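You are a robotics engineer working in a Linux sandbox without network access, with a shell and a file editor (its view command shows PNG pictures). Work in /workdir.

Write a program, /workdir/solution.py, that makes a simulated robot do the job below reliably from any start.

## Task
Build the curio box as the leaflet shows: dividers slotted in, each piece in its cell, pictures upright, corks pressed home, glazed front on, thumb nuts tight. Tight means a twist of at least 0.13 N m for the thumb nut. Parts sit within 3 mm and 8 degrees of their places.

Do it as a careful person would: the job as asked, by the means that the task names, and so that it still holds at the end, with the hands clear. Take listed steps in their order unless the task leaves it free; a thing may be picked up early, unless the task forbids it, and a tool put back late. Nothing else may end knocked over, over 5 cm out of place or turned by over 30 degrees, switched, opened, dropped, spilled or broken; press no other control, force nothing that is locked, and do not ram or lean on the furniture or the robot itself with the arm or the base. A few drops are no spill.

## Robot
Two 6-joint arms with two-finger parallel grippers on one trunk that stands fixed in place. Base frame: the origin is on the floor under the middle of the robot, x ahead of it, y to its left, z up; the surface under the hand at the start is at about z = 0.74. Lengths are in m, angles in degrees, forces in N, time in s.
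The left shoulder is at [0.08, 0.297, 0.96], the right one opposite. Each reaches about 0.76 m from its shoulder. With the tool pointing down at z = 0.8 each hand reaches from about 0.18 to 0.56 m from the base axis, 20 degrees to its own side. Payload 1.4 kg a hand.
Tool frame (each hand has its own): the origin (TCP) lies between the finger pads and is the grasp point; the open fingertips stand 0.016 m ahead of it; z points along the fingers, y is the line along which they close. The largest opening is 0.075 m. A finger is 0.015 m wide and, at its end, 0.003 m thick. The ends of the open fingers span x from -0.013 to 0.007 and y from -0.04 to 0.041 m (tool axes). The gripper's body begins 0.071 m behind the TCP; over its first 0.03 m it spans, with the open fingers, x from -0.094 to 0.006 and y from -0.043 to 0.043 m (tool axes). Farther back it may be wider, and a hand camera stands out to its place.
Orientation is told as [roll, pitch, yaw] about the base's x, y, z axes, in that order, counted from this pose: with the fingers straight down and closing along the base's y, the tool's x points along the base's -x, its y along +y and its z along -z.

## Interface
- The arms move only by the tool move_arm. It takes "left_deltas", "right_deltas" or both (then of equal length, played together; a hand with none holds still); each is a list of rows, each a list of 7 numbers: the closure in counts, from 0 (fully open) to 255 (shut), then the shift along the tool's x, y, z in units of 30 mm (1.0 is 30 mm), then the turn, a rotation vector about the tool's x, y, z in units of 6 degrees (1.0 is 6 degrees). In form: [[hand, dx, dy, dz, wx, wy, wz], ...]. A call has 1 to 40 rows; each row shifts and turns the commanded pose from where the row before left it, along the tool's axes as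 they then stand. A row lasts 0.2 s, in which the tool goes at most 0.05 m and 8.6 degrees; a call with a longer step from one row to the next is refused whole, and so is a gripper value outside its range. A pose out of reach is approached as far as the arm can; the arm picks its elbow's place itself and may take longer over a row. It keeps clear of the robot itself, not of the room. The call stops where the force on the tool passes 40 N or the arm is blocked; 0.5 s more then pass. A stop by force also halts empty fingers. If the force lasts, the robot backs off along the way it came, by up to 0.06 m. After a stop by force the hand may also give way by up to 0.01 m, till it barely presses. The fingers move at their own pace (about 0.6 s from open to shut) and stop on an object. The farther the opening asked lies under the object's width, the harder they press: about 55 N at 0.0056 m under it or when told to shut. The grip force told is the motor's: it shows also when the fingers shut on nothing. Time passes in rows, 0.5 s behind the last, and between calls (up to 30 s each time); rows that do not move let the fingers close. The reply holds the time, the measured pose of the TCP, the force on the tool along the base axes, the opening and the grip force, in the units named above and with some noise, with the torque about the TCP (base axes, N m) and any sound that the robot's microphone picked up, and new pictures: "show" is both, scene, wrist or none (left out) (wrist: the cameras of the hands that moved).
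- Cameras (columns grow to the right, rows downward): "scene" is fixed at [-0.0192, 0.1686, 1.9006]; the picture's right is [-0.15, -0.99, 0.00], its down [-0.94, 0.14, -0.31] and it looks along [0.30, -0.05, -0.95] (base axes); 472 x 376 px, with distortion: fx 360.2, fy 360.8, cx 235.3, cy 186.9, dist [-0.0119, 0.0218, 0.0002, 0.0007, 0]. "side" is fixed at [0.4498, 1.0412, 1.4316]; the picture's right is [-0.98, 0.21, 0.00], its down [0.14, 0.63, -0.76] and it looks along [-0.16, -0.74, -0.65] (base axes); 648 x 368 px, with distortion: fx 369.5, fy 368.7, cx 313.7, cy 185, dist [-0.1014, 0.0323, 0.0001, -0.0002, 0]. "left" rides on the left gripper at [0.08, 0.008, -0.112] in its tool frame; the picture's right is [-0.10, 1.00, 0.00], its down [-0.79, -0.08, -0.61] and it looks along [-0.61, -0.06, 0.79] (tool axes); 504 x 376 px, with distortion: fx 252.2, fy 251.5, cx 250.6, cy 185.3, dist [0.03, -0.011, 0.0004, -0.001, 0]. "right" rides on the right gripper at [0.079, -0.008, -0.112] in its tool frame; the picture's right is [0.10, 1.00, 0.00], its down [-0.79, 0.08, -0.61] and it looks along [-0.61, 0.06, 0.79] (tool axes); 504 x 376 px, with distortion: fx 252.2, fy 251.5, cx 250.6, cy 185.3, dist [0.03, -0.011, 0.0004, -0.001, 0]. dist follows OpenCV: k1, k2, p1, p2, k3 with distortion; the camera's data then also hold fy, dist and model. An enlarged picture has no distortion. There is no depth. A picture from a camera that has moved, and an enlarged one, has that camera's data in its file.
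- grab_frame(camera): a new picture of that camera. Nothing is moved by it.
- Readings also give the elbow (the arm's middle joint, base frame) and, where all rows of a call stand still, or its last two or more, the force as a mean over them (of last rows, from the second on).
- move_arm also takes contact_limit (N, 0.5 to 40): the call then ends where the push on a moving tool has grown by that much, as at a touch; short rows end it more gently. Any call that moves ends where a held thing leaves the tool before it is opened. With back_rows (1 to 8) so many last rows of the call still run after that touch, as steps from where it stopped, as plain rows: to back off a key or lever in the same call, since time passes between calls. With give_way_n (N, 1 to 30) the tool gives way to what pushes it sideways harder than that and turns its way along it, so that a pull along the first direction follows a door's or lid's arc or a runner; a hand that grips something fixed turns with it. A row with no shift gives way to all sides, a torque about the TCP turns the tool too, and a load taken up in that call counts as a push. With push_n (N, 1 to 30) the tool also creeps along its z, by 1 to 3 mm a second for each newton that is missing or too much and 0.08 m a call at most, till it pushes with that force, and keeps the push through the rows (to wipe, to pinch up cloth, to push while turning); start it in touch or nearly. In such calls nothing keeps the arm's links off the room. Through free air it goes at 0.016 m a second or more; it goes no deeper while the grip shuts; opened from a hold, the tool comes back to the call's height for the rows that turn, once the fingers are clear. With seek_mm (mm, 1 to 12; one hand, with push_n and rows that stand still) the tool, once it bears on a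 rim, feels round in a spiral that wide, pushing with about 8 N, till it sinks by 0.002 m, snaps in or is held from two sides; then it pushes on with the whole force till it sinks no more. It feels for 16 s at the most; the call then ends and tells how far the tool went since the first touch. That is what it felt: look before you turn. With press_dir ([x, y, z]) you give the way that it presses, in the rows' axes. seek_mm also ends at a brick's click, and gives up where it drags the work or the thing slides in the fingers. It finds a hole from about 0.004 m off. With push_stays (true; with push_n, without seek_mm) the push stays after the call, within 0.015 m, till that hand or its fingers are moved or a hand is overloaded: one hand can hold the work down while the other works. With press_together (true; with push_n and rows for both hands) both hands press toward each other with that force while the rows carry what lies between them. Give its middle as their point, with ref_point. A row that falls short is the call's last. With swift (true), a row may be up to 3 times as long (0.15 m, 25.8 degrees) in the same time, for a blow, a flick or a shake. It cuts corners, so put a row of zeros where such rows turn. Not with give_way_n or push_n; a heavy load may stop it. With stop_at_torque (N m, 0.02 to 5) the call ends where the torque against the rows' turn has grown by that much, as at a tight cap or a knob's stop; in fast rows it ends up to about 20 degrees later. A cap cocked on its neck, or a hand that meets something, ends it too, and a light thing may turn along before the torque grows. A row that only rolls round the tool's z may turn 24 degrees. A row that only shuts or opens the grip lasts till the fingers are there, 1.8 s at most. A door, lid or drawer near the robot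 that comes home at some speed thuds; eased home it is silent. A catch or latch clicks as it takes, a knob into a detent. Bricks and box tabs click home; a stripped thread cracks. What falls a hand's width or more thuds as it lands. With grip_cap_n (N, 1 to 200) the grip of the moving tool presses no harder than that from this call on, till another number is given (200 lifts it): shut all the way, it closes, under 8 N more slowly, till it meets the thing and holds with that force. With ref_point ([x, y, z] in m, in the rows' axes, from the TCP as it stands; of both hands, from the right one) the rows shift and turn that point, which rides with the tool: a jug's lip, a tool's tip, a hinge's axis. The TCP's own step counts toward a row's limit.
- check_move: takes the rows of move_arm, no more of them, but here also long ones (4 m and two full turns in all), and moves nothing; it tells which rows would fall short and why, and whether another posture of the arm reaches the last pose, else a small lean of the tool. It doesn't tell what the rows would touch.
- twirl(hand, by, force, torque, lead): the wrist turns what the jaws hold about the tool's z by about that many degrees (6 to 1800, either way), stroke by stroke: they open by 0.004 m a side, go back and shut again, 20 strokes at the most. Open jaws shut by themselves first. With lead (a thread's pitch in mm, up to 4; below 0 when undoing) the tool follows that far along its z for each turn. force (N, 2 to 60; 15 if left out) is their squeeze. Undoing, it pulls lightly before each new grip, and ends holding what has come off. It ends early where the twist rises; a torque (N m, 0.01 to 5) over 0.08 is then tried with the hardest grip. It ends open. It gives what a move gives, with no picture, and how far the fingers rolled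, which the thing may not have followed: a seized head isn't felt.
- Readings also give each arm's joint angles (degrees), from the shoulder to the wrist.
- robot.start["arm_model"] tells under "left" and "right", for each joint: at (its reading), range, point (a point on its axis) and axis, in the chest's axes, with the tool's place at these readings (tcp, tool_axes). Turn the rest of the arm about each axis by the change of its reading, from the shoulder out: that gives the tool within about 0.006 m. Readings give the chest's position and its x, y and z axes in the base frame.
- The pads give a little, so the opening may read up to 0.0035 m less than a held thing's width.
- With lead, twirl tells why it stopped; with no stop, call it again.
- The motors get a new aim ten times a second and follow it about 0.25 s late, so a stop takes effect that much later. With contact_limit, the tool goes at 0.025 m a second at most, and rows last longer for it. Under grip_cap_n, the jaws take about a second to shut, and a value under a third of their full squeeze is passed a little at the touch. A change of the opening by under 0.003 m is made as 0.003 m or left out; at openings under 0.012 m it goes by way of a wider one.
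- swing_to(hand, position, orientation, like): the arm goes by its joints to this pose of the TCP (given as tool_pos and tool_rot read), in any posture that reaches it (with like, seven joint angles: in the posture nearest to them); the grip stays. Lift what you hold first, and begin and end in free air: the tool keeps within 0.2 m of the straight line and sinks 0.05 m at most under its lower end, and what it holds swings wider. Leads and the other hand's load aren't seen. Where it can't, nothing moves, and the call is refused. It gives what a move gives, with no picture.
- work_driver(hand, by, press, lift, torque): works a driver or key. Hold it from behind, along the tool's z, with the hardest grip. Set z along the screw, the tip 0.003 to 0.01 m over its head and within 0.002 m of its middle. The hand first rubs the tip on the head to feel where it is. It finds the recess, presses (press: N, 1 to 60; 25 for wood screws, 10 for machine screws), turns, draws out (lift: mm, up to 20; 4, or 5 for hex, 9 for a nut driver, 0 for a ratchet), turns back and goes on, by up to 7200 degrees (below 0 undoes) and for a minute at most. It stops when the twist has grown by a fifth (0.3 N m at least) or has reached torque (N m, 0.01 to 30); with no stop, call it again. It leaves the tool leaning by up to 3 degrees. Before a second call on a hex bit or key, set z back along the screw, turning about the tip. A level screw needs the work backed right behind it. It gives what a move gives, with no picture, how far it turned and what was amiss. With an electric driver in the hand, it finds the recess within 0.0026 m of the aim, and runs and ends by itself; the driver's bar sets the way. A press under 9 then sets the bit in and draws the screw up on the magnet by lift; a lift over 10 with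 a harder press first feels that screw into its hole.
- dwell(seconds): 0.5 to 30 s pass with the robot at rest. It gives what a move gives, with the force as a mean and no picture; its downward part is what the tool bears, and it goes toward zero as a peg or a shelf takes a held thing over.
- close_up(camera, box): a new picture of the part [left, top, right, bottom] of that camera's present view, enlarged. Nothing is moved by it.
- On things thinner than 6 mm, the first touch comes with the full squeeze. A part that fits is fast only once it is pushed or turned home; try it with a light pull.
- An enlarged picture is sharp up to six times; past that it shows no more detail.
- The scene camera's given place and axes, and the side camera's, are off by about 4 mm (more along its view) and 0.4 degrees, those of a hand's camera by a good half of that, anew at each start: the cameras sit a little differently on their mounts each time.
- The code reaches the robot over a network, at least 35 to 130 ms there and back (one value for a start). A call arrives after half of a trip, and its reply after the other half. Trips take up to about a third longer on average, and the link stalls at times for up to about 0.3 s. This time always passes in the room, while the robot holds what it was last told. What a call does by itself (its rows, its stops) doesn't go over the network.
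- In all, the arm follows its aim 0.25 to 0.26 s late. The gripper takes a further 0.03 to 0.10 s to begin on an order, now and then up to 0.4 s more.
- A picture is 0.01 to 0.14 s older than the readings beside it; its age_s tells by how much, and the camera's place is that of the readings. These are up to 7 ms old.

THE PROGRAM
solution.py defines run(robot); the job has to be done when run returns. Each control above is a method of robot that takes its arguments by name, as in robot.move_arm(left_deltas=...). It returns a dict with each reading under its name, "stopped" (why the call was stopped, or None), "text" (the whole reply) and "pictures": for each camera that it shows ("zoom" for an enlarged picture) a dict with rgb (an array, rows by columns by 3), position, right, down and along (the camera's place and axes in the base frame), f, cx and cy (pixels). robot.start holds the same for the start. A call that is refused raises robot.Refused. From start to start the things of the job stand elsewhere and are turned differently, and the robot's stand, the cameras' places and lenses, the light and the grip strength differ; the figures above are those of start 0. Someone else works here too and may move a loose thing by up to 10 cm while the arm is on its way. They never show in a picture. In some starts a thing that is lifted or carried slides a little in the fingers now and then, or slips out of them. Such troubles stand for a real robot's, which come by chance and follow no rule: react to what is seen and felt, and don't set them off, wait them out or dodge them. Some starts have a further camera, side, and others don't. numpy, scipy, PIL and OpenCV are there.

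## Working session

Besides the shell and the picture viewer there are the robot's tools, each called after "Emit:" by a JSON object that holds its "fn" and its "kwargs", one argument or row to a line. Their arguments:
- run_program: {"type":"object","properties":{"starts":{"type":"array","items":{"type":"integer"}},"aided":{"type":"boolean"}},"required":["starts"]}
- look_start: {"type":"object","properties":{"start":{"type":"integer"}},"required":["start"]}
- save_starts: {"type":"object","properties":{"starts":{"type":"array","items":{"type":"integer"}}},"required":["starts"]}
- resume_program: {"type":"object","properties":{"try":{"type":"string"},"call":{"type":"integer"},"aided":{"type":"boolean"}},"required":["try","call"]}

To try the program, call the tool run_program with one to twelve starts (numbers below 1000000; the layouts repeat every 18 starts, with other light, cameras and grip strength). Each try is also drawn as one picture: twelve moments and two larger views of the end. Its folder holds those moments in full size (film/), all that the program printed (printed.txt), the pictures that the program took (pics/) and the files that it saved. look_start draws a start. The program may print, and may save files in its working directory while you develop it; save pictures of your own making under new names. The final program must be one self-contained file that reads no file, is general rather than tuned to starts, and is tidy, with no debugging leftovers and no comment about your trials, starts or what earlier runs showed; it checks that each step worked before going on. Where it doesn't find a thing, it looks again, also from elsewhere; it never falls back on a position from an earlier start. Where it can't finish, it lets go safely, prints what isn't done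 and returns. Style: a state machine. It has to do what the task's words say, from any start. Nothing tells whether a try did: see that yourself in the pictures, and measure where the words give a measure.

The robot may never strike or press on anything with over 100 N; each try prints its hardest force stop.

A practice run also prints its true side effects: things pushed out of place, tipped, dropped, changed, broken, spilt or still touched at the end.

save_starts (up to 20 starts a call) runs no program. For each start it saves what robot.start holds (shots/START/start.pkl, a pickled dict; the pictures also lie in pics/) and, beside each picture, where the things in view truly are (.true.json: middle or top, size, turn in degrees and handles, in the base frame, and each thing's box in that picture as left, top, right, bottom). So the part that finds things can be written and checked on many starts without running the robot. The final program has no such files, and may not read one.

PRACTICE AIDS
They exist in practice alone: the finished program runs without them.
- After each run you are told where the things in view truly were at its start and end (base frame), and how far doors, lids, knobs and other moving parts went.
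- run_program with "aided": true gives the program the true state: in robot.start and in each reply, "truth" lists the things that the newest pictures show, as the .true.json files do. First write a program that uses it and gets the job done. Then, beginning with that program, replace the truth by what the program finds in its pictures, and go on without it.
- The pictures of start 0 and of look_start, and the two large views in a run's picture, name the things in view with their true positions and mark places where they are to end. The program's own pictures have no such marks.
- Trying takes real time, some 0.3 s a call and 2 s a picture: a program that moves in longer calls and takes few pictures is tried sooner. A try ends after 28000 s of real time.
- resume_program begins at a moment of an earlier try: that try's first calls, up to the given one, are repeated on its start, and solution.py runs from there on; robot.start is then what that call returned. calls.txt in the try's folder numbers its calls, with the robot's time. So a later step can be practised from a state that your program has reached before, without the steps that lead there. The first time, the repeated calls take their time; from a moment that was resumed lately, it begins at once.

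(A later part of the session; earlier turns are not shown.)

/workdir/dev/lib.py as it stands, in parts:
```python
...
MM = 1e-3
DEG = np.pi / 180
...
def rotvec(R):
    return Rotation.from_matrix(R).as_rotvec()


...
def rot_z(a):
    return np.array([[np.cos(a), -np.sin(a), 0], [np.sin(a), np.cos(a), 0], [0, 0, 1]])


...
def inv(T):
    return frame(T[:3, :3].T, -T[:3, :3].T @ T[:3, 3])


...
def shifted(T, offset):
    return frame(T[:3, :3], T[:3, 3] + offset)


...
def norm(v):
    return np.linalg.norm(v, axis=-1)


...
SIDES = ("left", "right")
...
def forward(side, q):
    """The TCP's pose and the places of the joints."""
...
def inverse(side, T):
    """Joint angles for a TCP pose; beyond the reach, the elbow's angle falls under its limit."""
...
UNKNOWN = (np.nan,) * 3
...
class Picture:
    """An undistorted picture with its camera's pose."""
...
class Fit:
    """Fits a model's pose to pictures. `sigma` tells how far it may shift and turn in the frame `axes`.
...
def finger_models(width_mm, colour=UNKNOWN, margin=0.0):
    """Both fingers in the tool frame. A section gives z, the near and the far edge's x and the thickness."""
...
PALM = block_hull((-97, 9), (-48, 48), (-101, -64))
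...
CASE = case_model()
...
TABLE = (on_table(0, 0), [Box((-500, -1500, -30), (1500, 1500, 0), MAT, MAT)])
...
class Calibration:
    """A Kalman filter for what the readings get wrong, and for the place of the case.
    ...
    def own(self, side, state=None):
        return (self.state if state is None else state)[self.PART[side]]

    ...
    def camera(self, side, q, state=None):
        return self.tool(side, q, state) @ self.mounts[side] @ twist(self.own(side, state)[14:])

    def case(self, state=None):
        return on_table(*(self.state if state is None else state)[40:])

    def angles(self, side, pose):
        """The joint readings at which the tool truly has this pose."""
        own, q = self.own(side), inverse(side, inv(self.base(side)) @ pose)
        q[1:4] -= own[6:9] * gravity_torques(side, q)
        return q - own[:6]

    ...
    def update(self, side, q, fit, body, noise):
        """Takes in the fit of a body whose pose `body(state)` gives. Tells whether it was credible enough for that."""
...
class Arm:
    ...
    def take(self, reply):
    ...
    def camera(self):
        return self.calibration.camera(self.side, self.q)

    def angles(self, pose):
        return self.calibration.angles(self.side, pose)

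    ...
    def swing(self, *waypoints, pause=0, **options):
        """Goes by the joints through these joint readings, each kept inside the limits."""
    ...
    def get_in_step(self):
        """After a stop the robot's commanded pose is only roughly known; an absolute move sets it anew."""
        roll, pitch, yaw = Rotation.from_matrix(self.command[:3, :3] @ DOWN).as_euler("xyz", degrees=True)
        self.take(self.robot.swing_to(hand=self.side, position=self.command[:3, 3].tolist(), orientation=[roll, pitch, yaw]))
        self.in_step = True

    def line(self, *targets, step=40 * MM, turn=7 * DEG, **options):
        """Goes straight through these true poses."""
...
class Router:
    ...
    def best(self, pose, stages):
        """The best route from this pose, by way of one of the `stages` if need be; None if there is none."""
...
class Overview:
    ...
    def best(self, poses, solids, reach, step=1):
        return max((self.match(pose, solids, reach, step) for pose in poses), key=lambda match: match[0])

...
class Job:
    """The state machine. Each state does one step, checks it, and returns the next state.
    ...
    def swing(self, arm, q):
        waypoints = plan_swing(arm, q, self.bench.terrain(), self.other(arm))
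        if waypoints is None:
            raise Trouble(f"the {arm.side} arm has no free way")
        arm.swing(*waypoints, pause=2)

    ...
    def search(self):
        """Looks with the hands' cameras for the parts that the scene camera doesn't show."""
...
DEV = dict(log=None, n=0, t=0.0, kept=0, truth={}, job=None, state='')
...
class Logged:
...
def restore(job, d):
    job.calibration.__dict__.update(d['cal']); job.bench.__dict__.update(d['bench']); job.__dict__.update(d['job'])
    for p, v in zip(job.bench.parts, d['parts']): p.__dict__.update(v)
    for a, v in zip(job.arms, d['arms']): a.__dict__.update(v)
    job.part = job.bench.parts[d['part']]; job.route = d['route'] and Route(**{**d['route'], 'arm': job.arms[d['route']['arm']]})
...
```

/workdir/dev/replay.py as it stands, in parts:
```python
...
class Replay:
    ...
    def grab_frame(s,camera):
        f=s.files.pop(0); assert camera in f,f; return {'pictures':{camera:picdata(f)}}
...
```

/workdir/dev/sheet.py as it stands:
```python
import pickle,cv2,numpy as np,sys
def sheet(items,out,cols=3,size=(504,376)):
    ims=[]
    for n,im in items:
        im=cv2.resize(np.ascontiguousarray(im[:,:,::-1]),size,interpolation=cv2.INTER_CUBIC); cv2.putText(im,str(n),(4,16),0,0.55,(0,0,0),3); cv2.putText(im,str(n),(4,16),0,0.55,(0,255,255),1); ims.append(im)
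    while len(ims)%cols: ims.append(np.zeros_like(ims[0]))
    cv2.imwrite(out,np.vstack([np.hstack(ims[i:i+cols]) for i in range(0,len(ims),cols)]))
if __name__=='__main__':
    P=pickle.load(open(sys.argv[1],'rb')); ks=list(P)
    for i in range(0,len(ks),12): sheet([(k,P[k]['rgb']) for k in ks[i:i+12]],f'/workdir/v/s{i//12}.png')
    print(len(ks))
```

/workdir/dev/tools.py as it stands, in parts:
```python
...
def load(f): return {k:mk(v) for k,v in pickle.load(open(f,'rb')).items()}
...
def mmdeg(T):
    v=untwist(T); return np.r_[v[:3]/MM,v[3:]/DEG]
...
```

View /workdir/v/a.png

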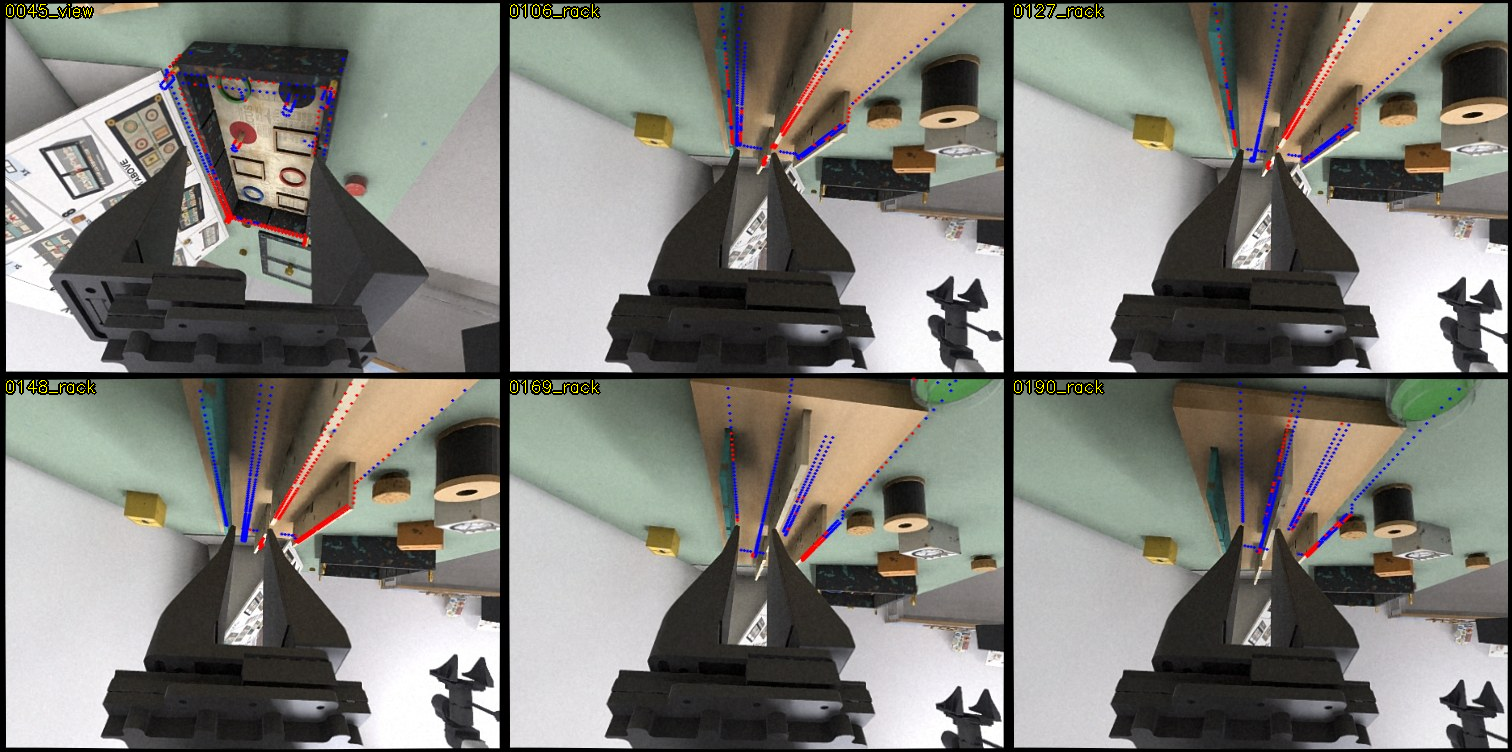

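```bash
cd /workdir; ls runs/037_start16 runs/038_start16; tail -40 runs/038_start16/solution.py; cat runs/038_start16/printed.txt | cut -c1-220 | head -70
```

```text
runs/037_start16:
calls.txt
film
film.png
log.txt
moves.txt
pics
printed.txt
solution.py

runs/038_start16:
calls.txt
film
film.png
moves.txt
pics
printed.txt
solution.py
    m = re.search(r'start(\d+)', os.getcwd()); return m.group(1) if m else ''
def resumed(job, state):
    DEV['job'] = job
    if job.robot.start['time'] > 0:
        d = pickle.load(open(CONFIG['resume'], 'rb')); restore(job, d); DEV['n'] = d['n']; state = getattr(job, d['state'])
        for p in job.bench.parts: p.tries = 0
    return state
def entered(job, state):
    DEV['state'] = state.__name__; only = CONFIG.get('only', {}).get(start_number()) or CONFIG.get('only', {}).get('all')
    if only and state == job.choose:
        for p in job.bench.parts:
            if not any(w in p.name for w in only): p.done = True
    note(f"== {state.__name__} {job.part.name} call {DEV['n']} t {DEV['t']:.0f} cpu {time.process_time():.0f} mem {resource.getrusage(resource.RUSAGE_SELF).ru_maxrss // 1024}")
    os.makedirs('ck', exist_ok=True); pickle.dump(snapshot(job), open(f"ck/{DEV['n']:04d}_{state.__name__}.pkl", 'wb'))
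    if DEV['t'] > CONFIG.get('until', 1e9) and state != job.finish: raise SystemExit
def crashed(job):
    note('CRASH', traceback.format_exc()); print('CRASH', traceback.format_exc()[-300:]); DEV['crashes'] = DEV.get('crashes', 0) + 1
    return job.recover if DEV['crashes'] < 2 else None

def run(robot):
    robot=Logged(robot); job=Job(robot); DEV['job']=job
    d=pickle.load(open('/workdir/runs/036_start16/k/0045_view.pkl','rb')); restore(job,d['job']); A=job.arms[1]; cal=job.calibration; rng=np.random.default_rng(0)
    def shots(tag,n=4):
        P=[]
        for k in range(n):
            if k: A.take(robot.dwell(seconds=.5*k))
            P.append((DEV['t'],A.picture(),A.pose,A.q.copy(),A.reply['right_joint angles']))
        for t,p,tool,q,jr in P:
            sc=[TABLE,(tool,finger_models(75,UNKNOWN,1.5)+[PALM])]; best=None
            for k in range(25):
                f=Fit([p],shifted(cal.case(),rng.normal(size=3)*.03*(k>0)),CASE,sc,[.02]*3+[.1]*3,axes=tool,reach=40,rounds=(8,6,4,3,2,2))
                if best is None or f.score>best.score: best=f
                if best.score>.72: break
            true=cal.case()@inv(best.pose)@tool
            print(tag,round(t,1),round(best.score,2),'err',(true[:3,3]-tool[:3,3])/MM,'elbow',round(q[2]/DEG,1))
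    A.take(robot.dwell(seconds=2))
    a=np.array([39.3,71,30,67.5,-12.6,-30.3])*DEG; A.send([forward('right',a)[0]],pause=5); b=np.array([40.5,18.4,128.2,-3,15.8,-9.2])*DEG
    for n in (36,24,16,12):
        for p,q in ((a,b),(b,a)):
            A.send([forward('right',p+(q-p)*(k+1)/n)[0] for k in range(n)]); shots(f'rows {n}',3)
rows 36 83.9 0.82 err [ 0.3 -0.7  0.9] elbow 128.0
rows 36 85.0 0.8 err [ 0.4 -0.7  1.1] elbow 128.1
rows 36 86.6 0.8 err [ 0.3 -0.7  1.1] elbow 128.1
rows 36 94.9 0.87 err [-2.  -1.4 -1. ] elbow 29.9
rows 36 96.0 0.9 err [-2.  -1.9 -0.3] elbow 31.5
rows 36 97.6 0.91 err [-2.  -1.9 -0.4] elbow 31.5
rows 24 103.4 0.82 err [ 0.  -0.8  0.7] elbow 128.1
rows 24 104.5 0.8 err [ 0.1 -0.7  0.9] elbow 128.1
rows 24 106.1 0.8 err [ 0.  -0.6  0.9] elbow 128.1
rows 24 112.0 0.6 err [  0.2 -52.3  23.1] elbow 29.2
rows 24 113.1 0.88 err [-2.4 -1.7 -0.5] elbow 28.8
rows 24 114.7 0.9 err [-2.4 -1.7 -0.5] elbow 28.9
rows 16 121.6 0.82 err [-0.3 -0.5  0.8] elbow 127.6
rows 16 122.7 0.82 err [-0.2 -0.6  1.1] elbow 127.5
rows 16 124.3 0.81 err [-0.1 -0.5  1.1] elbow 127.6
rows 16 128.6 0.66 err [ 0.7 -9.7 25.9] elbow 30.0
rows 16 129.7 0.9 err [-2.3 -1.9 -0.6] elbow 28.5
rows 16 131.3 0.9 err [-2.4 -1.9 -0.6] elbow 28.7
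rows 12 137.4 0.82 err [-0.2 -0.2  0.7] elbow 127.9
rows 12 138.5 0.83 err [-0.1 -0.3  0.8] elbow 127.8
rows 12 140.1 0.83 err [-0.1 -0.3  0.8] elbow 127.8
rows 12 143.7 0.64 err [18.  24.6 11.4] elbow 29.6
rows 12 144.8 0.9 err [-2.3 -2.1 -0.6] elbow 28.4
rows 12 146.3 0.89 err [-2.3 -2.1 -0.7] elbow 28.0
```

```bash
cd /workdir/dev; cat > t62.py <<'E'
from tools import *
for f in sys.argv[2:]:
  for g in sorted(glob.glob(f'../runs/{sys.argv[1]}/k/{f}*.pkl')):
    d=pickle.load(open(g,'rb')); J=d['job']
    for side,a in zip(SIDES,J['arms']):
        cam=a['reading']@J['cal']['mounts'][side]; e=mmdeg(inv(cam)@d['told'])
        if norm(e[:3])<150: print(g[-16:],side,e,a['q']/DEG)
E
python3 t62.py 039_start4 0045 0106_rack 0127 0148_rack 0169 0190; cd ..; grep -E "^(4[2-6]|10[4-7]|12[5-8]|21[0-3])\b" runs/039_start4/calls.txt | cut -c1-200; ls runs/039_start4/pics | head -20; ls runs/039_start4/pics | wc -l
```

```text
/k/0045_view.pkl right [-0.3 -0.2  0.1 -0.  -0.  -0.1] [ 41.4  38.1  80.9  31.8   2.6 -41.6]
/k/0106_rack.pkl right [-1.  -0.4 -0.3 -0.1 -0.1 -0.2] [ -3.3  71.8  31.1  53.8 -43.9 -71.9]
/k/0127_rack.pkl right [-3.9  3.2  0.3 -0.2 -0.3 -0.9] [ -1.8  70.3  35.4  50.6 -43.3 -69.4]
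/k/0148_rack.pkl right [-0.1 -0.4  0.5 -0.1 -0.  -0. ] [ -1.8  69.8  36.7  49.5 -43.1 -69.3]
/k/0169_rack.pkl right [ 1.4 -1.6 -0.6  0.  -0.1  0.3] [ -4.1  69.8  33.   56.9 -35.9 -74.2]
/k/0190_rack.pkl right [-0.5 -0.5  0.1 -0.1  0.   0.1] [ -4.5  69.   33.9  56.8 -36.3 -74.4]
42 74.2 s move_arm
43 74.2 s grab_frame
44 78.6 s move_arm
45 78.7 s grab_frame
46 81.5 s move_arm
104 155.6 s move_arm
105 158.1 s move_arm
106 158.2 s grab_frame
107 164.1 s move_arm
125 170.3 s move_arm
126 175.9 s move_arm
127 176.0 s grab_frame
128 181.9 s move_arm
210 246.5 s move_arm
211 247.4 s move_arm
212 249.4 s move_arm
213 250.4 s move_arm
000_left.json
000_left.png
000_right.json
000_right.png
000_scene.json
000_scene.png
000_side.json
000_side.png
004_scene.json
004_scene.png
005_zoom.json
005_zoom.png
006_zoom.json
006_zoom.png
007_zoom.json
007_zoom.png
008_zoom.json
008_zoom.png
009_zoom.json
009_zoom.png
286
```

```bash
cd /workdir; cat dev/build.sh; cat > dev/x1.py <<'E'

def run(robot):
    robot=Logged(robot); job=Job(robot); DEV['job']=job
    d=pickle.load(open('/workdir/runs/039_start4/ck/0058_choose.pkl','rb')); restore(job,d); A=job.arms[1]; cal=job.calibration; rng=np.random.default_rng(0)
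    A.take(robot.dwell(seconds=2)); A.command=A.reading; A.get_in_step()
    def shots(tag,n=10):
        P=[]
        for k in range(n):
            r=robot.grab_frame(camera='right'); p=Picture(r['pictures']['right']); q=inverse('right',p.told@inv(cal.mounts['right']))
            p.pose=cal.camera('right',q); P.append((r.get('time'),p,cal.tool('right',q),q,r['pictures']['right'].get('age_s'),r.get('right_ft_force'),r.get('right_joint angles')))
            time.sleep(.05+.03*k)
        for t,p,tool,q,age,F,jr in P:
            sc=[TABLE,(tool,finger_models(75,UNKNOWN,1.5)+[PALM])]; best=None
            for k in range(25):
                f=Fit([p],shifted(cal.case(),rng.normal(size=3)*.025*(k>0)),CASE,sc,[.02]*3+[.1]*3,axes=tool,reach=40,rounds=(8,6,4,3,2,2))
                if best is None or f.score>best.score: best=f
                if best.score>.78: break
            true=cal.case()@inv(best.pose)@tool
            print(tag,t,age,round(best.score,2),'err',(true[:3,3]-tool[:3,3])/MM,'dq',(cal.angles('right',true)-q)/DEG,'q-cmd',(q-inverse('right',A.command))/DEG,F,jr)
    a=np.array([21.1,49.4,70,41.6,-40.7,-93.2])*DEG; b=np.array([19.7,69.1,30.3,69.2,-43.1,-48.7])*DEG; c=np.array([41.4,38.1,80.9,31.8,2.6,-41.6])*DEG
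    A.swing(a,pause=5); A.swing(b); shots('b'); A.swing(c); shots('c',6)
    A.swing(b,pause=10); shots('b2',2); A.line(shifted(A.pose,[-.01,0,0])); shots('back',4)
E
bash dev/build.sh dev/x1.py
```

```text
#!/bin/bash
cd /workdir; cat src/p*.py dev/hooks.py > dev/lib.py
cat dev/lib.py "$@" > solution.py
python3 -m py_compile solution.py
```

Emit:
{"fn": "resume_program", "kwargs": {
  "try": "039_start4",
  "call": 41
}}

```text
start 4: the program ran to its end; ended at 106 s after 29 calls; force stops 0; side effects: none; picture: runs/040_start4/film.png
truly, at the start (base frame, m): black curio case middle [0.522, 0.135, 0.769], turned -89.0 degrees; long divider middle [0.713, -0.172, 0.762], turned -83.0 degrees; short divider middle [0.669, -0.097, 0.762], turned -83.0 degrees; short divider middle [0.689, -0.256, 0.762], turned -83.0 degrees; short divider middle [0.645, -0.181, 0.762], turned -83.0 degrees; red pigment jar middle [0.411, 0.155, 0.751], turned 84.0 degrees; blue pigment jar middle [0.357, -0.145, 0.751], turned 59.0 degrees; green pigment jar middle [0.551, -0.33, 0.751], turned -77.0 degrees; red cotton reel middle [0.403, -0.264, 0.755], turned -17.0 degrees; black cotton reel middle [0.538, -0.231, 0.755], turned -163.0 degrees; fish picture block middle [0.496, -0.063, 0.753], turned -65.0 degrees; bee picture block middle [0.786, -0.138, 0.753], turned 161.0 degrees; watch picture block middle [0.494, -0.153, 0.753], turned 55.0 degrees; glazed front middle [0.478, 0.522, 0.753], turned -91.0 degrees; cork stopper middle [0.559, -0.185, 0.748], turned -151.0 degrees; cork stopper middle [0.4, -0.059, 0.748], turned 110.0 degrees
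truly, at the end (base frame, m): black curio case middle [0.522, 0.135, 0.769], turned -89.0 degrees; long divider middle [0.713, -0.172, 0.762], turned -83.0 degrees; short divider middle [0.669, -0.097, 0.762], turned -83.0 degrees; short divider middle [0.689, -0.256, 0.762], turned -83.0 degrees; short divider middle [0.645, -0.181, 0.762], turned -83.0 degrees; red pigment jar middle [0.411, 0.155, 0.751], turned 84.0 degrees; blue pigment jar middle [0.357, -0.145, 0.751], turned 59.0 degrees; green pigment jar middle [0.551, -0.33, 0.751], turned -77.0 degrees; red cotton reel middle [0.403, -0.264, 0.755], turned -17.0 degrees; black cotton reel middle [0.538, -0.231, 0.755], turned -163.0 degrees; fish picture block middle [0.496, -0.063, 0.753], turned -65.0 degrees; bee picture block middle [0.786, -0.138, 0.753], turned 161.0 degrees; watch picture block middle [0.494, -0.153, 0.753], turned 55.0 degrees; glazed front middle [0.478, 0.522, 0.753], turned -91.0 degrees; cork stopper middle [0.559, -0.185, 0.748], turned -151.0 degrees; cork stopper middle [0.4, -0.059, 0.748], turned 110.0 degrees
-0.1] None None
b None 0.097 0.87 err [-25.9  -7.9 -21.8] dq [ 0.2 -5.2 15.3 -5.6  0.3 -0.1] q-cmd [ 0.2 -1.1  0.7 -0.7  0.2 -0.2] None None
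b None 0.111 0.87 err [-24.5  -6.9 -19. ] dq [ 0.2 -6.1 16.3 -6.7  0.2  0.1] q-cmd [ 0.2 -1.   0.5 -0.6  0.2 -0.2] None None
b None 0.108 0.91 err [-21.4  -6.  -13.6] dq [ 0.2 -7.  16.7 -7.5  0.3  0.1] q-cmd [ 0.2 -1.   0.6 -0.7  0.2 -0.2] None None
b None 0.082 0.91 err [-17.9  -5.   -7.5] dq [ 0.2 -8.  17.2 -8.5  0.3  0. ] q-cmd [ 0.2 -1.   0.5 -0.7  0.2 -0.2] None None
b None 0.085 0.91 err [-15.4  -3.9  -3.3] dq [ 0.2 -8.5 17.2 -9.1  0.3  0.1] q-cmd [ 0.2 -0.9  0.8 -0.6  0.2 -0.2] None None
b None 0.086 0.9 err [-15.4  -3.9  -3.4] dq [ 0.2 -8.5 17.2 -9.1  0.3  0.1] q-cmd [ 0.2 -0.9  0.8 -0.6  0.2 -0.2] None None
b None 0.083 0.91 err [-15.4  -4.   -3.2] dq [ 0.2 -8.5 17.2 -9.1  0.3  0.1] q-cmd [ 0.2 -0.9  0.8 -0.6  0.2 -0.2] None None
b None 0.111 0.91 err [-15.4  -3.9  -3.4] dq [ 0.2 -8.5 17.2 -9.1  0.3  0.1] q-cmd [ 0.2 -0.8  0.8 -0.6  0.2 -0.2] None None
c None 0.094 0.61 err [17.5 13.2 38.2] dq [-0.2  0.2 -8.   3.9 -0.2 -0.4] q-cmd [-0.1  0.6 -2.3  0.5 -0.1 -0.2] None None
c None 0.081 0.82 err [20.3 15.3 30.9] dq [-0.2 -0.2 -5.1 -0.2 -0.1 -0. ] q-cmd [-0.2  0.6 -1.9  0.5 -0.1 -0.2] None None
c None 0.088 0.48 err [10.8 53.8 22.2] dq [  5.6   8.2 -17.6   6.6   7.8   5.8] q-cmd [-0.2  0.6 -1.6  0.6 -0.2 -0.1] None None
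c None 0.101 0.67 err [ 4.2 10.1 20.6] dq [ 1.6 -1.7 -0.5 -1.3  3.3  1.4] q-cmd [-0.2  0.6 -1.7  0.6 -0.2 -0.1] None None
c None 0.112 0.78 err [ 8.8  5.9 11.6] dq [-0.2 -0.2 -1.7 -0.4 -0.2 -0.1] q-cmd [-0.2  0.6 -1.6  0.5 -0.2 -0.1] None None
c None 0.085 0.85 err [3.1 1.3 3. ] dq [-0.2 -0.1 -0.4 -0.2 -0.2 -0.1] q-cmd [-0.2  0.6 -1.6  0.6 -0.2 -0.1] None None
b2 None 0.081 0.9 err [-16.5  -4.4  -4.1] dq [ 0.2 -8.8 18.  -9.4  0.3  0.1] q-cmd [ 0.2  0.2  0.  -0.3  0.2  0.2] None None
b2 None 0.102 0.9 err [-16.4  -4.4  -4. ] dq [ 0.2 -8.8 17.9 -9.3  0.3  0.1] q-cmd [ 0.2  0.2  0.1 -0.3  0.2  0.2] None None
back None 0.088 0.91 err [ 8.6  1.8 18.9] dq [-0.  -4.6  4.6 -4.9  0.2 -0.1] q-cmd [-0.1  0.1 -0.4 -0.   0.  -0.2] None None
back None 0.099 0.91 err [ 7.5  1.5 17.4] dq [-0.  -4.5  4.7 -4.7  0.3 -0.1] q-cmd [-0.1  0.1 -0.5 -0.   0.  -0.2] None None
back None 0.082 0.89 err [ 3.6 -0.6 11.1] dq [-0.1 -4.2  5.5 -4.5  0.2 -0. ] q-cmd [ 0.   0.1 -1.  -0.1  0.1 -0.2] None None
back None 0.096 0.86 err [-0.2 -1.7  7.1] dq [-0.1 -4.1  6.3 -4.3  0.2 -0. ] q-cmd [-0.   0.  -1.9  0.1  0.1 -0.2] None None
```

```bash
cd /workdir; head -3 runs/040_start4/printed.txt; cd dev; cat > t63.py <<'E'
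from tools import *
for run in sorted(glob.glob('../runs/039*')):
    f=sorted(glob.glob(run+'/ck/*_choose.pkl'))[0]; d=pickle.load(open(f,'rb')); cal=Calibration(); cal.__dict__.update(d['cal'])
    for side in ('right',):
        print(run[-7:],side,cal.own(side)[:14]/MM)
        for q in ([19.7,69.1,30.3,69.2,-43.1,-48.7],[41.4,38.1,80.9,31.8,2.6,-41.6],[0,20,100,60,0,0],[0,70,35,20,0,0]):
            q=np.array(q)*DEG; T=cal.tool(side,q); R=forward(side,q)[0]; print('     ',rot_z(-q[0])@(T[:3,3]-R[:3,3])/MM, rot_z(-q[0])@rotvec(T[:3,:3]@R[:3,:3].T)/DEG)
E
python3 t63.py; grep -h "surprise\| view" ../runs/039*/log.txt | grep -B1 -E "surprise ([3-9]|[1-9][0-9])\." 
```

```text
b None 0.093 0.87 err [-25.5  -7.7 -21. ] dq [ 0.2 -6.  16.6 -6.6  0.2 -0.1] q-cmd [ 0.2 -0.5 -0.4 -0.4  0.2 -0.2] None None
b None 0.08 0.86 err [-26.9  -8.6 -23.8] dq [ 0.1 -5.2 15.8 -5.7  0.3 -0.2] q-cmd [ 0.2 -1.   0.3 -0.7  0.2 -0.1] None None
b None 0.097 0.87 err [-25.9  -7.9 -21.8] dq [ 0.2 -5.2 15.3 -5.6  0.3 -0.1] q-cmd [ 0.2 -1.1  0.7 -0.7  0.2 -0.2] None None
_start1 right [-10.3  -5.1  -0.6  -8.8 -11.4 -18.6   0.5   0.3   5.3   9.8  -3.2   0.3  -4.4  -0.8]
      [ 10.7 -11.1  -0.6] [ 0.2 -1.   0.3]
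      [  6.1 -13.2  -0.8] [-0.2 -0.   0.7]
      [11.8 -5.6  0.4] [ 0.4 -0.6  0.5]
      [ 9.9 -9.6 -0.5] [-0.8 -0.   0.6]
start12 right [ -8.2  12.2  -9.4  84.8  -9.4 -55.8   1.2  -0.3   4.7   4.5  -1.7  -4.7   0.1 -21.8]
      [-11.3  -8.   -6.5] [-0.2  2.6  1.9]
      [-14.1  -9.9 -11. ] [-1.7  5.1  2.6]
      [-12.4  -5.    2.3] [0.7 4.2 2.7]
      [-10.5  -8.1 -19.5] [-2.2  5.   1.9]
start14 right [ -1.   -8.7   3.3 -58.6   0.8   4.3   0.8   0.8   3.2  -8.4  -2.6   1.1  -2.   -6.9]
      [ 2.8 -0.6  2.1] [-0.2 -3.  -0.2]
      [2.5 2.6 6.1] [-0.3 -3.  -0.3]
      [ 4.2 -3.   0.5] [-0.2 -3.5 -0.3]
      [-0.1 -3.4 10.4] [ 0.1 -2.9 -0.2]
start16 right [  3.8   1.2  -5.  -70.2  16.8 -18.    0.8   0.1   4.6 -12.4   0.5  -0.6  -0.9 -15.4]
      [5.6 3.2 1.9] [-1.5 -5.1  0.7]
      [7.5 6.4 9.6] [-2.  -4.1  0.6]
      [ 6.6 -1.9  0.8] [-1.  -4.8  1.2]
      [-0.5 -0.5 15.4] [-1.4 -4.2 -0. ]
start17 right [ 15.5  -8.   -1.6  28.6  49.  -27.    0.5   0.3   4.6   2.7  -1.5  -0.1  -7.6   0.3]
      [-4.3 -2.7 -6.3] [-3.4  0.7  1.5]
      [-6.  -4.4 -1.7] [-3.5  2.   0.9]
      [-3.8 -6.6  2.7] [-3.2  1.4  2.5]
      [-3.4 -0.9 -5.2] [-3.3  1.9 -0.5]
_start3 right [  0.2   3.1   9.7  18.5  -6.7  18.5   0.7   0.6  10.1   2.7  -1.2  -0.4  -5.2 -17.7]
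      [-5.5 -1.8 -2.2] [-0.1  2.5 -0.7]
      [-8.7 -2.4 -6.6] [-0.1  2.2 -0.8]
      [-5.   0.4  1.1] [ 0.1  1.2 -1.1]
      [-4.6  0.3 -7.2] [ 0.8  2.2 -0.3]
_start4 right [-15.   -4.8  -5.1 103.8 -21.7  -7.2   0.8   0.6   3.9   7.2  -0.8  -4.8   6.9  -5.4]
      [-14.6  -7.4  -1.5] [ 1.5  5.5 -0.4]
      [-18.6  -9.2 -10.6] [1.1 5.7 0.1]
      [-16.5  -1.4   2.6] [ 1.7  5.6 -0.5]
      [-12.5  -6.9 -22.5] [0.9 6.2 0.4]
_start5 right [-18.3  -1.8   8.7  26.5 -44.1  69.3   0.5   0.6   4.8   2.   -3.9   1.5 -12.9  -6.8]
      [-9.6 -7.7  0.6] [ 2.2  5.2 -3.4]
      [-13.7  -5.2 -10.1] [ 3.3  2.7 -3.4]
      [-7.4  0.2  2.1] [ 1.7  2.  -5.1]
      [-5.9 -7.3 -7.8] [ 4.   2.5 -1.4]
_start7 right [ -3.3  -1.    4.   21.8 -32.4 -19.4   0.6   0.6   6.4   3.3   0.1   0.5 -13.  -10.1]
      [-3.1 -0.2 -1. ] [0.8 1.1 0.9]
      [-5.2 -0.5 -7.3] [0.2 2.3 1.6]
      [-3.7  2.9  2.3] [1.1 1.2 0.9]
      [-3.1  1.1 -5.4] [-0.5  1.9  2. ]
_start9 right [  2.1   7.4   1.6  19.1   2.  -18.7   0.6   0.4   6.1   4.3   2.1  -0.1  -8.3 -16.1]
      [-0.3 -0.5 -4. ] [-1.   0.8  0.9]
      [-1.9 -2.6 -5.6] [-1.6  2.   1. ]
      [-1.1  1.1  1.7] [-0.6  1.1  1.2]
      [-1.   1.6 -5.5] [-1.4  1.7  0.6]
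  view 4 0.78 425 [1.2 1.0 8.3 | -0.7 2.4 -0.7]
    surprise 5.58
--
  view 2 0.90 572 [-16.4 -0.9 -13.1 | 0.2 -2.7 0.8]
    surprise 6.79
--
  view 4 0.89 507 [-23.7 -10.7 -12.3 | 1.6 -1.7 -2.0]
    surprise 16.03
```

```bash
cd /workdir/dev; cat > t64.py <<'E'
from tools import *
import re
for run in sorted(glob.glob('../runs/039*')):
    f=sorted(glob.glob(run+'/ck/*_choose.pkl'))[0]; d=pickle.load(open(f,'rb')); cal=Calibration(); cal.__dict__.update(d['cal'])
    out=[]; log=open(run+'/log.txt').read(); stops={int(m) for m in re.findall(r'TEXT (\d+) stopped',log)}
    for line in open(run+'/moves.txt'):
        n=int(line.split()[0]); side={'l':'left','r':'right'}[line.split()[1]]
        q7=np.array(re.search(r'q \[(.*?)\]',line).group(1).split(),float); s=1 if side=='right' else -1
        q=np.array([s*q7[0],q7[1],q7[3],q7[4],(q7[5]-90),q7[6]])*DEG; p=np.array(re.search(r'p \[(.*?)\]',line).group(1).split(),float)
        best=min((np.array([a*q7[0],q7[1],q7[3],q7[4],b*(q7[5]-90),c*q7[6]])*DEG for a in (1,-1) for b in (1,-1) for c in (1,)),key=lambda q:norm(forward(side,q)[0][:3,3]/MM-p-[0,0,740]))
        ph=inverse(side,cal.tool(side,best))[2]/DEG; F=np.array(re.search(r'F \[(.*?)\]',line).group(1).split(),float)
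        if ph<36 or q7[3]<36 or n in stops: out.append(f"{n}{side[0]}:{q7[3]:.0f}/{ph:.0f}"+('!' if n in stops else '')+(f'F{norm(F):.0f}' if norm(F)>7 else ''))
    print(run[-7:],' '.join(out))
E
python3 t64.py
```

```text
_start1 32l:33/51 51r:32/13 76r:34/13F9 78r:34/13F9 79r:36/13 80r:37/19 81r:38/22F9 82r:38/21 83r:30/12F8 196r:44/34 198r:42/31 200r:45/34F10 205r:40/27F10 254r:32/13 256r:36/14F11 257r:36/13 258r:35/13 259r:36/14 260r:38/20F8 261r:39/23 262r:37/18 263r:37/19 264r:39/23 265r:30/12
start12 21l:33/32 34r:33/32F10 50r:36/31 52r:34/28 53r:29/20F8 54r:29/18 55r:31/23F8 56r:32/25F8 57r:36/30 58r:38/33 59r:37/32 60r:40/35F10 61r:36/30 62r:36/30F8 63r:36/30F9 74r:35/28 76r:31/22F8 77r:32/23 78r:32/23 79r:31/21F8 80r:32/24F11 81r:33/25 82r:36/29F8 83r:36/29F10 84r:34/27F11 85r:34/27 86r:36/29F11 87r:35/28 88r:28/14!F9 89r:28/14! 90r:29/19F39 485r:40/35 491r:37/32
start14 19l:35/46 69r:33/41 71r:27/37 72r:26/37F8 73r:36/43F9 74r:27/38 75r:33/42F8 76r:31/40 77r:34/43 78r:31/40 79r:30/40 80r:23/35
start16 44r:32/42 47r:33/42 123r:30/43 125r:32/44 126r:31/43 127r:34/45 128r:26/41 129r:34/45F10 130r:34/45 131r:31/44 132r:36/46 134r:34/45F8 135r:32/44F9 136r:32/44 137r:19/39 387r:35/47 492r:34/46F8 495r:30/43 496r:24/41 497r:22/40 498r:30/43 499r:22/40F7 500r:28/42F11 501r:28/42F7 502r:24/41 503r:27/42F10 504r:25/41F8 505r:24/41 506r:27/42 509r:22/40! 510r:22/40 511r:18/39 530r:31/44
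start17 21l:36/11F10 44r:38/35 50r:34/31 52r:36/33 53r:36/33 113r:38/34
_start3 22l:39/35 45r:38/36 79r:34/31 81r:35/32F8 82r:36/34F11 83r:34/32 84r:37/36 91r:28/24F9
_start4 27l:31/32F8 42r:31/16F10 62r:38/30F10 64r:34/24 65r:32/17F9 66r:36/27 67r:38/30 81r:36/26F8 84r:35/25 85r:40/33 105r:31/14F11 126r:36/26F10 147r:37/28F9 168r:33/21 189r:33/22F11 210r:36/27! 211r:36/27 212r:31/14! 213r:31/14F9 214r:31/14! 215r:31/14 216r:32/17! 217r:31/14 218r:31/14!F20
_start5 70r:30/24 72r:26/14F8 73r:24/13 74r:31/27 75r:32/27 76r:22/13 207r:36/33
_start7 29r:28/25 39r:36/33 45r:36/32 47r:36/32 48r:35/31 51r:39/36 62r:31/25 64r:31/25F8 65r:30/24F10 66r:36/31 67r:36/32F10 68r:36/33F7 69r:34/29F7 70r:36/32 71r:34/29 72r:34/29 73r:25/13 334r:34/33 347r:20/14 353r:36/35 398r:28/26 404r:33/32 412r:27/25F7 418r:34/33 426r:27/25 432r:33/32
_start9 40r:38/33 42r:38/34 50r:36/31 52r:38/33F9 53r:36/32F9 74r:27/19 76r:30/25 77r:35/32 78r:36/33 79r:24/13 204r:30/23 206r:29/20F9 207r:32/26 208r:30/23F7 209r:29/21 210r:35/30 211r:36/30 212r:20/13 308r:35/31F7 310r:35/31 311r:35/31F8 312r:37/33F10 313r:33/28F11 314r:35/31F8 317r:38/35 321r:28/21F10
```

```bash
cd /workdir; for s in 1 9 7 5; do echo == $s; grep -E "^== (approach|shift|grip)|  rack \(|hover|at grip" runs/039_start$s/log.txt | cut -c1-130 | head -32; done
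```

```text
== 1
== approach short divider call 55 t 102 cpu 23 mem 249
  rack (0.91) 297 [-2.1 0.3 0.2 | 0.0 -0.0 -0.2] home [-2.1 0.3 0.2 | 0.0 -0.0 -0.2]
  hover 0.99 77 [-0.0 0.0 0.1 | 0.0 -0.0 -0.0]
== shift short divider call 58 t 117 cpu 23 mem 249
  at grip [-0.6 -0.2 -0.5 | 0.2 -0.1 0.1] [-0.2 0.0 -0.5]
  rack (0.93) 284 [-2.0 0.7 -0.2 | -0.0 -0.0 0.9] home [3.5 -13.9 -0.2 | -0.0 -0.0 -23.6]
== approach long divider call 74 t 130 cpu 24 mem 249
  rack (0.86) 402 [0.2 -0.5 -1.0 | -0.0 -0.0 -0.2] home [3.4 -14.4 -1.2 | -0.0 -0.0 -23.8]
  hover 0.99 120 [-0.0 -0.0 0.1 | -0.0 -0.0 0.0]
== grip long divider call 77 t 136 cpu 24 mem 249
  at grip [1.0 -0.9 0.1 | 0.2 -0.0 0.1] [8.8 -3.2 -1.0]
  rack (0.64) 258 [-0.9 -0.5 1.5 | -0.0 -0.0 0.1] home [2.4 -14.5 0.3 | -0.1 -0.0 -23.7]
== approach short divider call 133 t 179 cpu 30 mem 249
  rack (0.71) 258 [5.1 0.1 0.0 | 0.0 0.0 0.0] home [7.1 -16.5 0.3 | -0.1 -0.0 -23.7]
  hover 0.99 75 [-0.0 -0.0 0.1 | -0.0 -0.0 0.1]
== grip short divider call 137 t 189 cpu 31 mem 249
  at grip [-0.3 -0.3 1.0 | 0.2 -0.2 -0.1] [-1.7 -0.4 -0.2]
  rack (0.70) 199 [-2.8 0.9 0.1 | 0.0 0.0 -0.2] home [4.9 -14.5 0.4 | -0.0 -0.0 -24.0]
== approach short divider call 193 t 232 cpu 38 mem 249
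  rack (0.65) 217 [-3.3 -1.8 0.7 | 0.0 -0.0 0.4] home [1.2 -14.8 1.1 | -0.0 -0.0 -23.6]
  hover 0.98 43 [-0.0 -0.0 0.0 | -0.0 -0.0 -0.0]
== grip short divider call 197 t 243 cpu 38 mem 249
  at grip [-0.8 -0.2 0.2 | 0.0 -0.2 -0.0] [1.3 -1.5 -0.1]
  rack (0.79) 121 [1.7 2.0 -1.2 | 0.0 0.0 -0.7] home [3.6 -13.6 -0.1 | -0.0 -0.0 -24.3]
== approach short divider call 251 t 286 cpu 45 mem 249
  rack (0.71) 147 [-3.6 -1.7 -1.2 | 0.0 -0.0 0.5] home [-0.4 -13.7 -1.2 | 0.0 -0.0 -23.8]
  hover 0.99 70 [-0.0 -0.0 0.2 | -0.0 -0.0 -0.0]
== grip short divider call 255 t 297 cpu 45 mem 249
  at grip [-1.1 -0.3 -1.0 | -0.0 0.0 -0.1] [-1.4 0.3 -0.1]
  rack (0.76) 70 [3.3 0.7 1.3 | -0.0 0.0 -0.7] home [2.9 -14.3 0.0 | 0.0 -0.0 -24.4]
== 9
== approach short divider call 48 t 82 cpu 20 mem 247
  rack (0.86) 252 [5.2 0.2 1.0 | 0.0 -0.0 0.4] home [5.2 0.2 1.0 | 0.0 -0.0 0.4]
  hover 1.00 39 [-0.0 -0.0 0.0 | 0.0 0.0 -0.0]
== shift short divider call 51 t 100 cpu 20 mem 247
  at grip [0.6 1.0 0.9 | 0.1 0.0 0.1] [0.2 -0.5 -0.3]
  rack (0.89) 263 [-1.1 1.6 0.6 | 0.0 -0.0 2.6] home [1.1 5.1 0.6 | 0.0 -0.0 -37.2]
== approach long divider call 72 t 118 cpu 21 mem 247
  rack (0.80) 437 [0.1 0.5 1.3 | 0.0 -0.1 0.0] home [1.5 5.5 1.9 | 0.0 -0.1 -37.2]
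  hover 0.87 140 [-0.5 -0.0 0.1 | 0.0 -0.0 0.1]
== grip long divider call 75 t 123 cpu 21 mem 247
  at grip [-0.5 0.7 -1.1 | -0.2 -0.2 -0.2] [4.7 -2.6 0.0]
  rack (0.76) 312 [-1.1 0.5 -0.7 | 0.0 0.0 0.1] home [0.9 6.6 1.2 | 0.0 -0.1 -37.1]
== approach short divider call 129 t 163 cpu 28 mem 247
  rack (0.73) 272 [4.8 -1.4 -0.6 | 0.0 -0.0 0.1] home [3.9 2.5 0.7 | 0.0 -0.1 -37.0]
  hover 0.99 72 [-0.0 0.0 0.1 | -0.0 -0.0 0.0]
== grip short divider call 133 t 173 cpu 28 mem 247
  at grip [0.5 -0.2 0.8 | -0.1 0.0 0.0] [2.6 -0.6 -0.6]
  rack (0.66) 198 [-3.7 -0.1 0.1 | -0.0 0.0 0.1] home [0.8 4.6 0.7 | 0.0 -0.1 -36.8]
== approach short divider call 201 t 225 cpu 37 mem 247
  rack (0.60) 129 [-1.4 0.6 -0.5 | 0.0 -0.0 0.3] home [0.1 5.9 0.2 | 0.0 -0.1 -36.5]
  hover 0.96 46 [-0.0 -0.0 0.0 | -0.0 0.0 -0.0]
== grip short divider call 205 t 236 cpu 37 mem 247
  at grip [-0.4 1.0 -0.2 | -0.1 0.1 -0.1] [-3.3 0.6 -0.4]
  rack (0.74) 70 [0.4 4.5 1.4 | -0.0 0.0 -0.9] home [3.1 9.3 1.6 | 0.1 -0.1 -37.4]
== approach short divider call 282 t 295 cpu 50 mem 247
  rack (0.47 0.36) 150 [-3.2 -5.4 0.2 | 0.0 -0.0 0.8] home [-2.7 7.0 1.8 | 0.1 -0.1 -36.6]
  hover 0.96 73 [-0.0 -0.0 0.1 | -0.0 -0.0 0.0]
== shift short divider call 286 t 308 cpu 50 mem 247
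  at grip [0.3 0.5 0.2 | -0.0 0.2 0.2] [-3.8 0.8 0.4]
  rack (0.35 0.48) 125 [0.0 3.8 0.4 | 0.0 0.0 -1.6] home [-13.2 -8.1 0.4 | 0.0 -0.0 -25.2]
== approach short divider call 306 t 324 cpu 51 mem 247
  rack (0.67) 146 [8.6 -0.0 0.6 | 0.0 0.0 -0.1] home [-5.3 -11.8 1.0 | 0.0 0.0 -25.3]
== 7
== approach short divider call 43 t 81 cpu 11 mem 233
  rack (0.80) 338 [3.3 1.3 0.5 | 0.0 -0.0 0.0] home [3.3 1.3 0.5 | 0.0 -0.0 0.0]
  hover 0.98 61 [-0.0 -0.0 0.1 | -0.0 -0.0 0.0]
== shift short divider call 46 t 89 cpu 11 mem 233
  at grip [-0.8 -0.2 0.2 | -0.2 -0.2 -0.0] [-8.9 -1.0 0.1]
  rack (0.81) 343 [2.6 1.5 0.7 | 0.0 -0.1 1.7] home [2.2 3.1 0.7 | 0.0 -0.1 -12.5]
== approach long divider call 60 t 100 cpu 12 mem 233
  rack (0.81) 385 [1.3 2.2 0.3 | 0.0 -0.1 -0.2] home [3.9 4.9 1.0 | 0.0 -0.1 -12.7]
  hover 0.89 96 [0.0 -0.0 0.1 | -0.0 -0.0 0.0]
== grip long divider call 63 t 106 cpu 12 mem 233
  at grip [-0.9 -0.8 0.6 | -0.1 -0.0 -0.4] [-2.0 0.1 0.8]
  rack (0.82) 314 [0.1 4.2 1.7 | 0.0 0.0 -0.3] home [4.9 9.0 2.6 | 0.0 -0.1 -12.9]
== approach short divider call 131 t 156 cpu 20 mem 233
  rack (0.86) 336 [-1.1 -3.9 0.2 | 0.0 0.0 0.1] home [2.9 5.5 2.8 | 0.0 -0.1 -12.9]
  hover 0.99 84 [-0.0 -0.3 0.2 | -0.0 0.0 0.6]
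== grip short divider call 135 t 165 cpu 20 mem 233
  at grip [-0.7 0.2 0.8 | -0.0 -0.2 -0.0] [-0.7 0.1 0.9]
  rack (0.72) 192 [4.2 0.7 0.3 | 0.0 0.0 -0.0] home [7.1 5.2 3.1 | 0.1 -0.1 -12.9]
== approach short divider call 190 t 212 cpu 27 mem 233
  hover 1.00 67 [0.0 0.9 0.1 | -0.0 -0.0 -0.8]
== grip short divider call 194 t 223 cpu 27 mem 233
  at grip [-0.7 -0.1 0.5 | -0.1 -0.1 -0.3] [3.5 -1.4 -1.1]
== approach short divider call 247 t 263 cpu 32 mem 233
  rack (0.72) 250 [3.9 -3.2 -2.7 | -0.0 -0.0 0.6] home [10.3 1.2 0.4 | 0.0 -0.1 -12.3]
  hover 0.95 73 [-0.0 0.1 0.1 | -0.0 -0.0 -0.1]
== grip short divider call 251 t 272 cpu 32 mem 233
  at grip [0.7 -0.4 -0.3 | -0.1 0.0 0.1] [-0.4 0.5 1.2]
  rack (0.67) 152 [-9.1 -0.1 1.7 | 0.0 -0.0 -0.1] home [1.3 3.0 2.0 | 0.0 -0.1 -12.4]
== 5
== approach short divider call 49 t 79 cpu 12 mem 249
  rack (0.82) 256 [1.7 -0.8 0.2 | -0.0 0.0 0.3] home [1.7 -0.8 0.2 | -0.0 0.0 0.3]
  hover 0.99 76 [-0.0 -0.0 0.1 | -0.0 -0.0 0.0]
== shift short divider call 52 t 86 cpu 13 mem 249
  at grip [0.1 -0.1 0.8 | -0.1 0.1 -0.1] [1.3 -0.6 0.1]
  rack (0.80) 327 [-1.6 1.1 0.3 | 0.0 -0.0 2.0] home [-0.7 1.8 0.3 | -0.0 -0.0 -16.3]
== approach long divider call 68 t 98 cpu 13 mem 249
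  rack (0.77) 352 [-1.0 4.1 0.9 | -0.0 -0.0 -0.6] home [-0.5 6.0 1.3 | -0.0 -0.0 -16.8]
  hover 0.75 128 [-0.0 -0.0 0.0 | 0.0 -0.0 0.0]
== grip long divider call 71 t 103 cpu 13 mem 249
  at grip [0.5 0.7 0.5 | -0.2 -0.0 0.1] [5.6 -0.3 -0.2]
  rack (0.27 0.27) 206 [-0.5 0.8 -0.3 | 0.0 0.0 -1.0] home [-0.8 6.9 1.0 | -0.0 -0.0 -17.8]
== approach short divider call 127 t 142 cpu 20 mem 249
  rack (0.72) 309 [-3.9 -4.6 -0.1 | 0.0 0.0 0.4] home [-5.7 2.7 1.2 | -0.0 -0.0 -16.4]
  hover 1.00 73 [-0.0 -0.0 0.2 | -0.0 -0.0 -0.1]
== grip short divider call 131 t 151 cpu 20 mem 249
  at grip [-1.2 -0.9 -0.6 | 0.1 -0.2 -0.3] [0.5 -0.4 0.4]
  rack (0.59) 201 [-2.5 0.0 0.4 | 0.0 0.0 -0.0] home [-8.1 3.5 1.6 | -0.0 -0.0 -16.5]
== approach short divider call 194 t 199 cpu 28 mem 249
  rack (0.54 0.48) 213 [4.9 -0.2 0.1 | -0.0 -0.0 0.3] home [-3.4 1.9 1.7 | -0.0 -0.0 -16.1]
  hover 0.98 42 [0.0 0.0 -0.0 | -0.0 -0.0 -0.2]
== grip short divider call 198 t 211 cpu 29 mem 249
  at grip [0.4 0.0 0.4 | 0.0 -0.2 0.1] [-8.0 1.0 -0.2]
  rack (0.63) 120 [1.7 4.1 -0.4 | 0.0 -0.0 -0.9] home [-0.6 5.4 1.2 | -0.0 -0.0 -17.0]
== approach short divider call 273 t 265 cpu 38 mem 249
  rack (0.50 0.50) 145 [-2.4 -2.4 0.1 | -0.0 0.0 1.1] home [-3.7 3.8 1.4 | -0.0 -0.0 -15.9]
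  hover 0.95 64 [-0.0 0.0 0.1 | -0.0 -0.0 -0.0]
== grip short divider call 277 t 276 cpu 39 mem 249
  at grip [-0.6 -0.5 -2.4 | 0.1 -0.1 0.2] [-3.5 0.4 0.9]
  rack (0.40 0.44) 68 [8.7 0.8 -0.4 | -0.0 -0.0 -1.4] home [4.9 2.2 1.0 | -0.0 -0.0 -17.4]
== approach green jar call 356 t 334 cpu 51 mem 249
  hover 0.55 71 [-0.2 -0.2 0.1 | -0.0 -0.0 -0.0]
```

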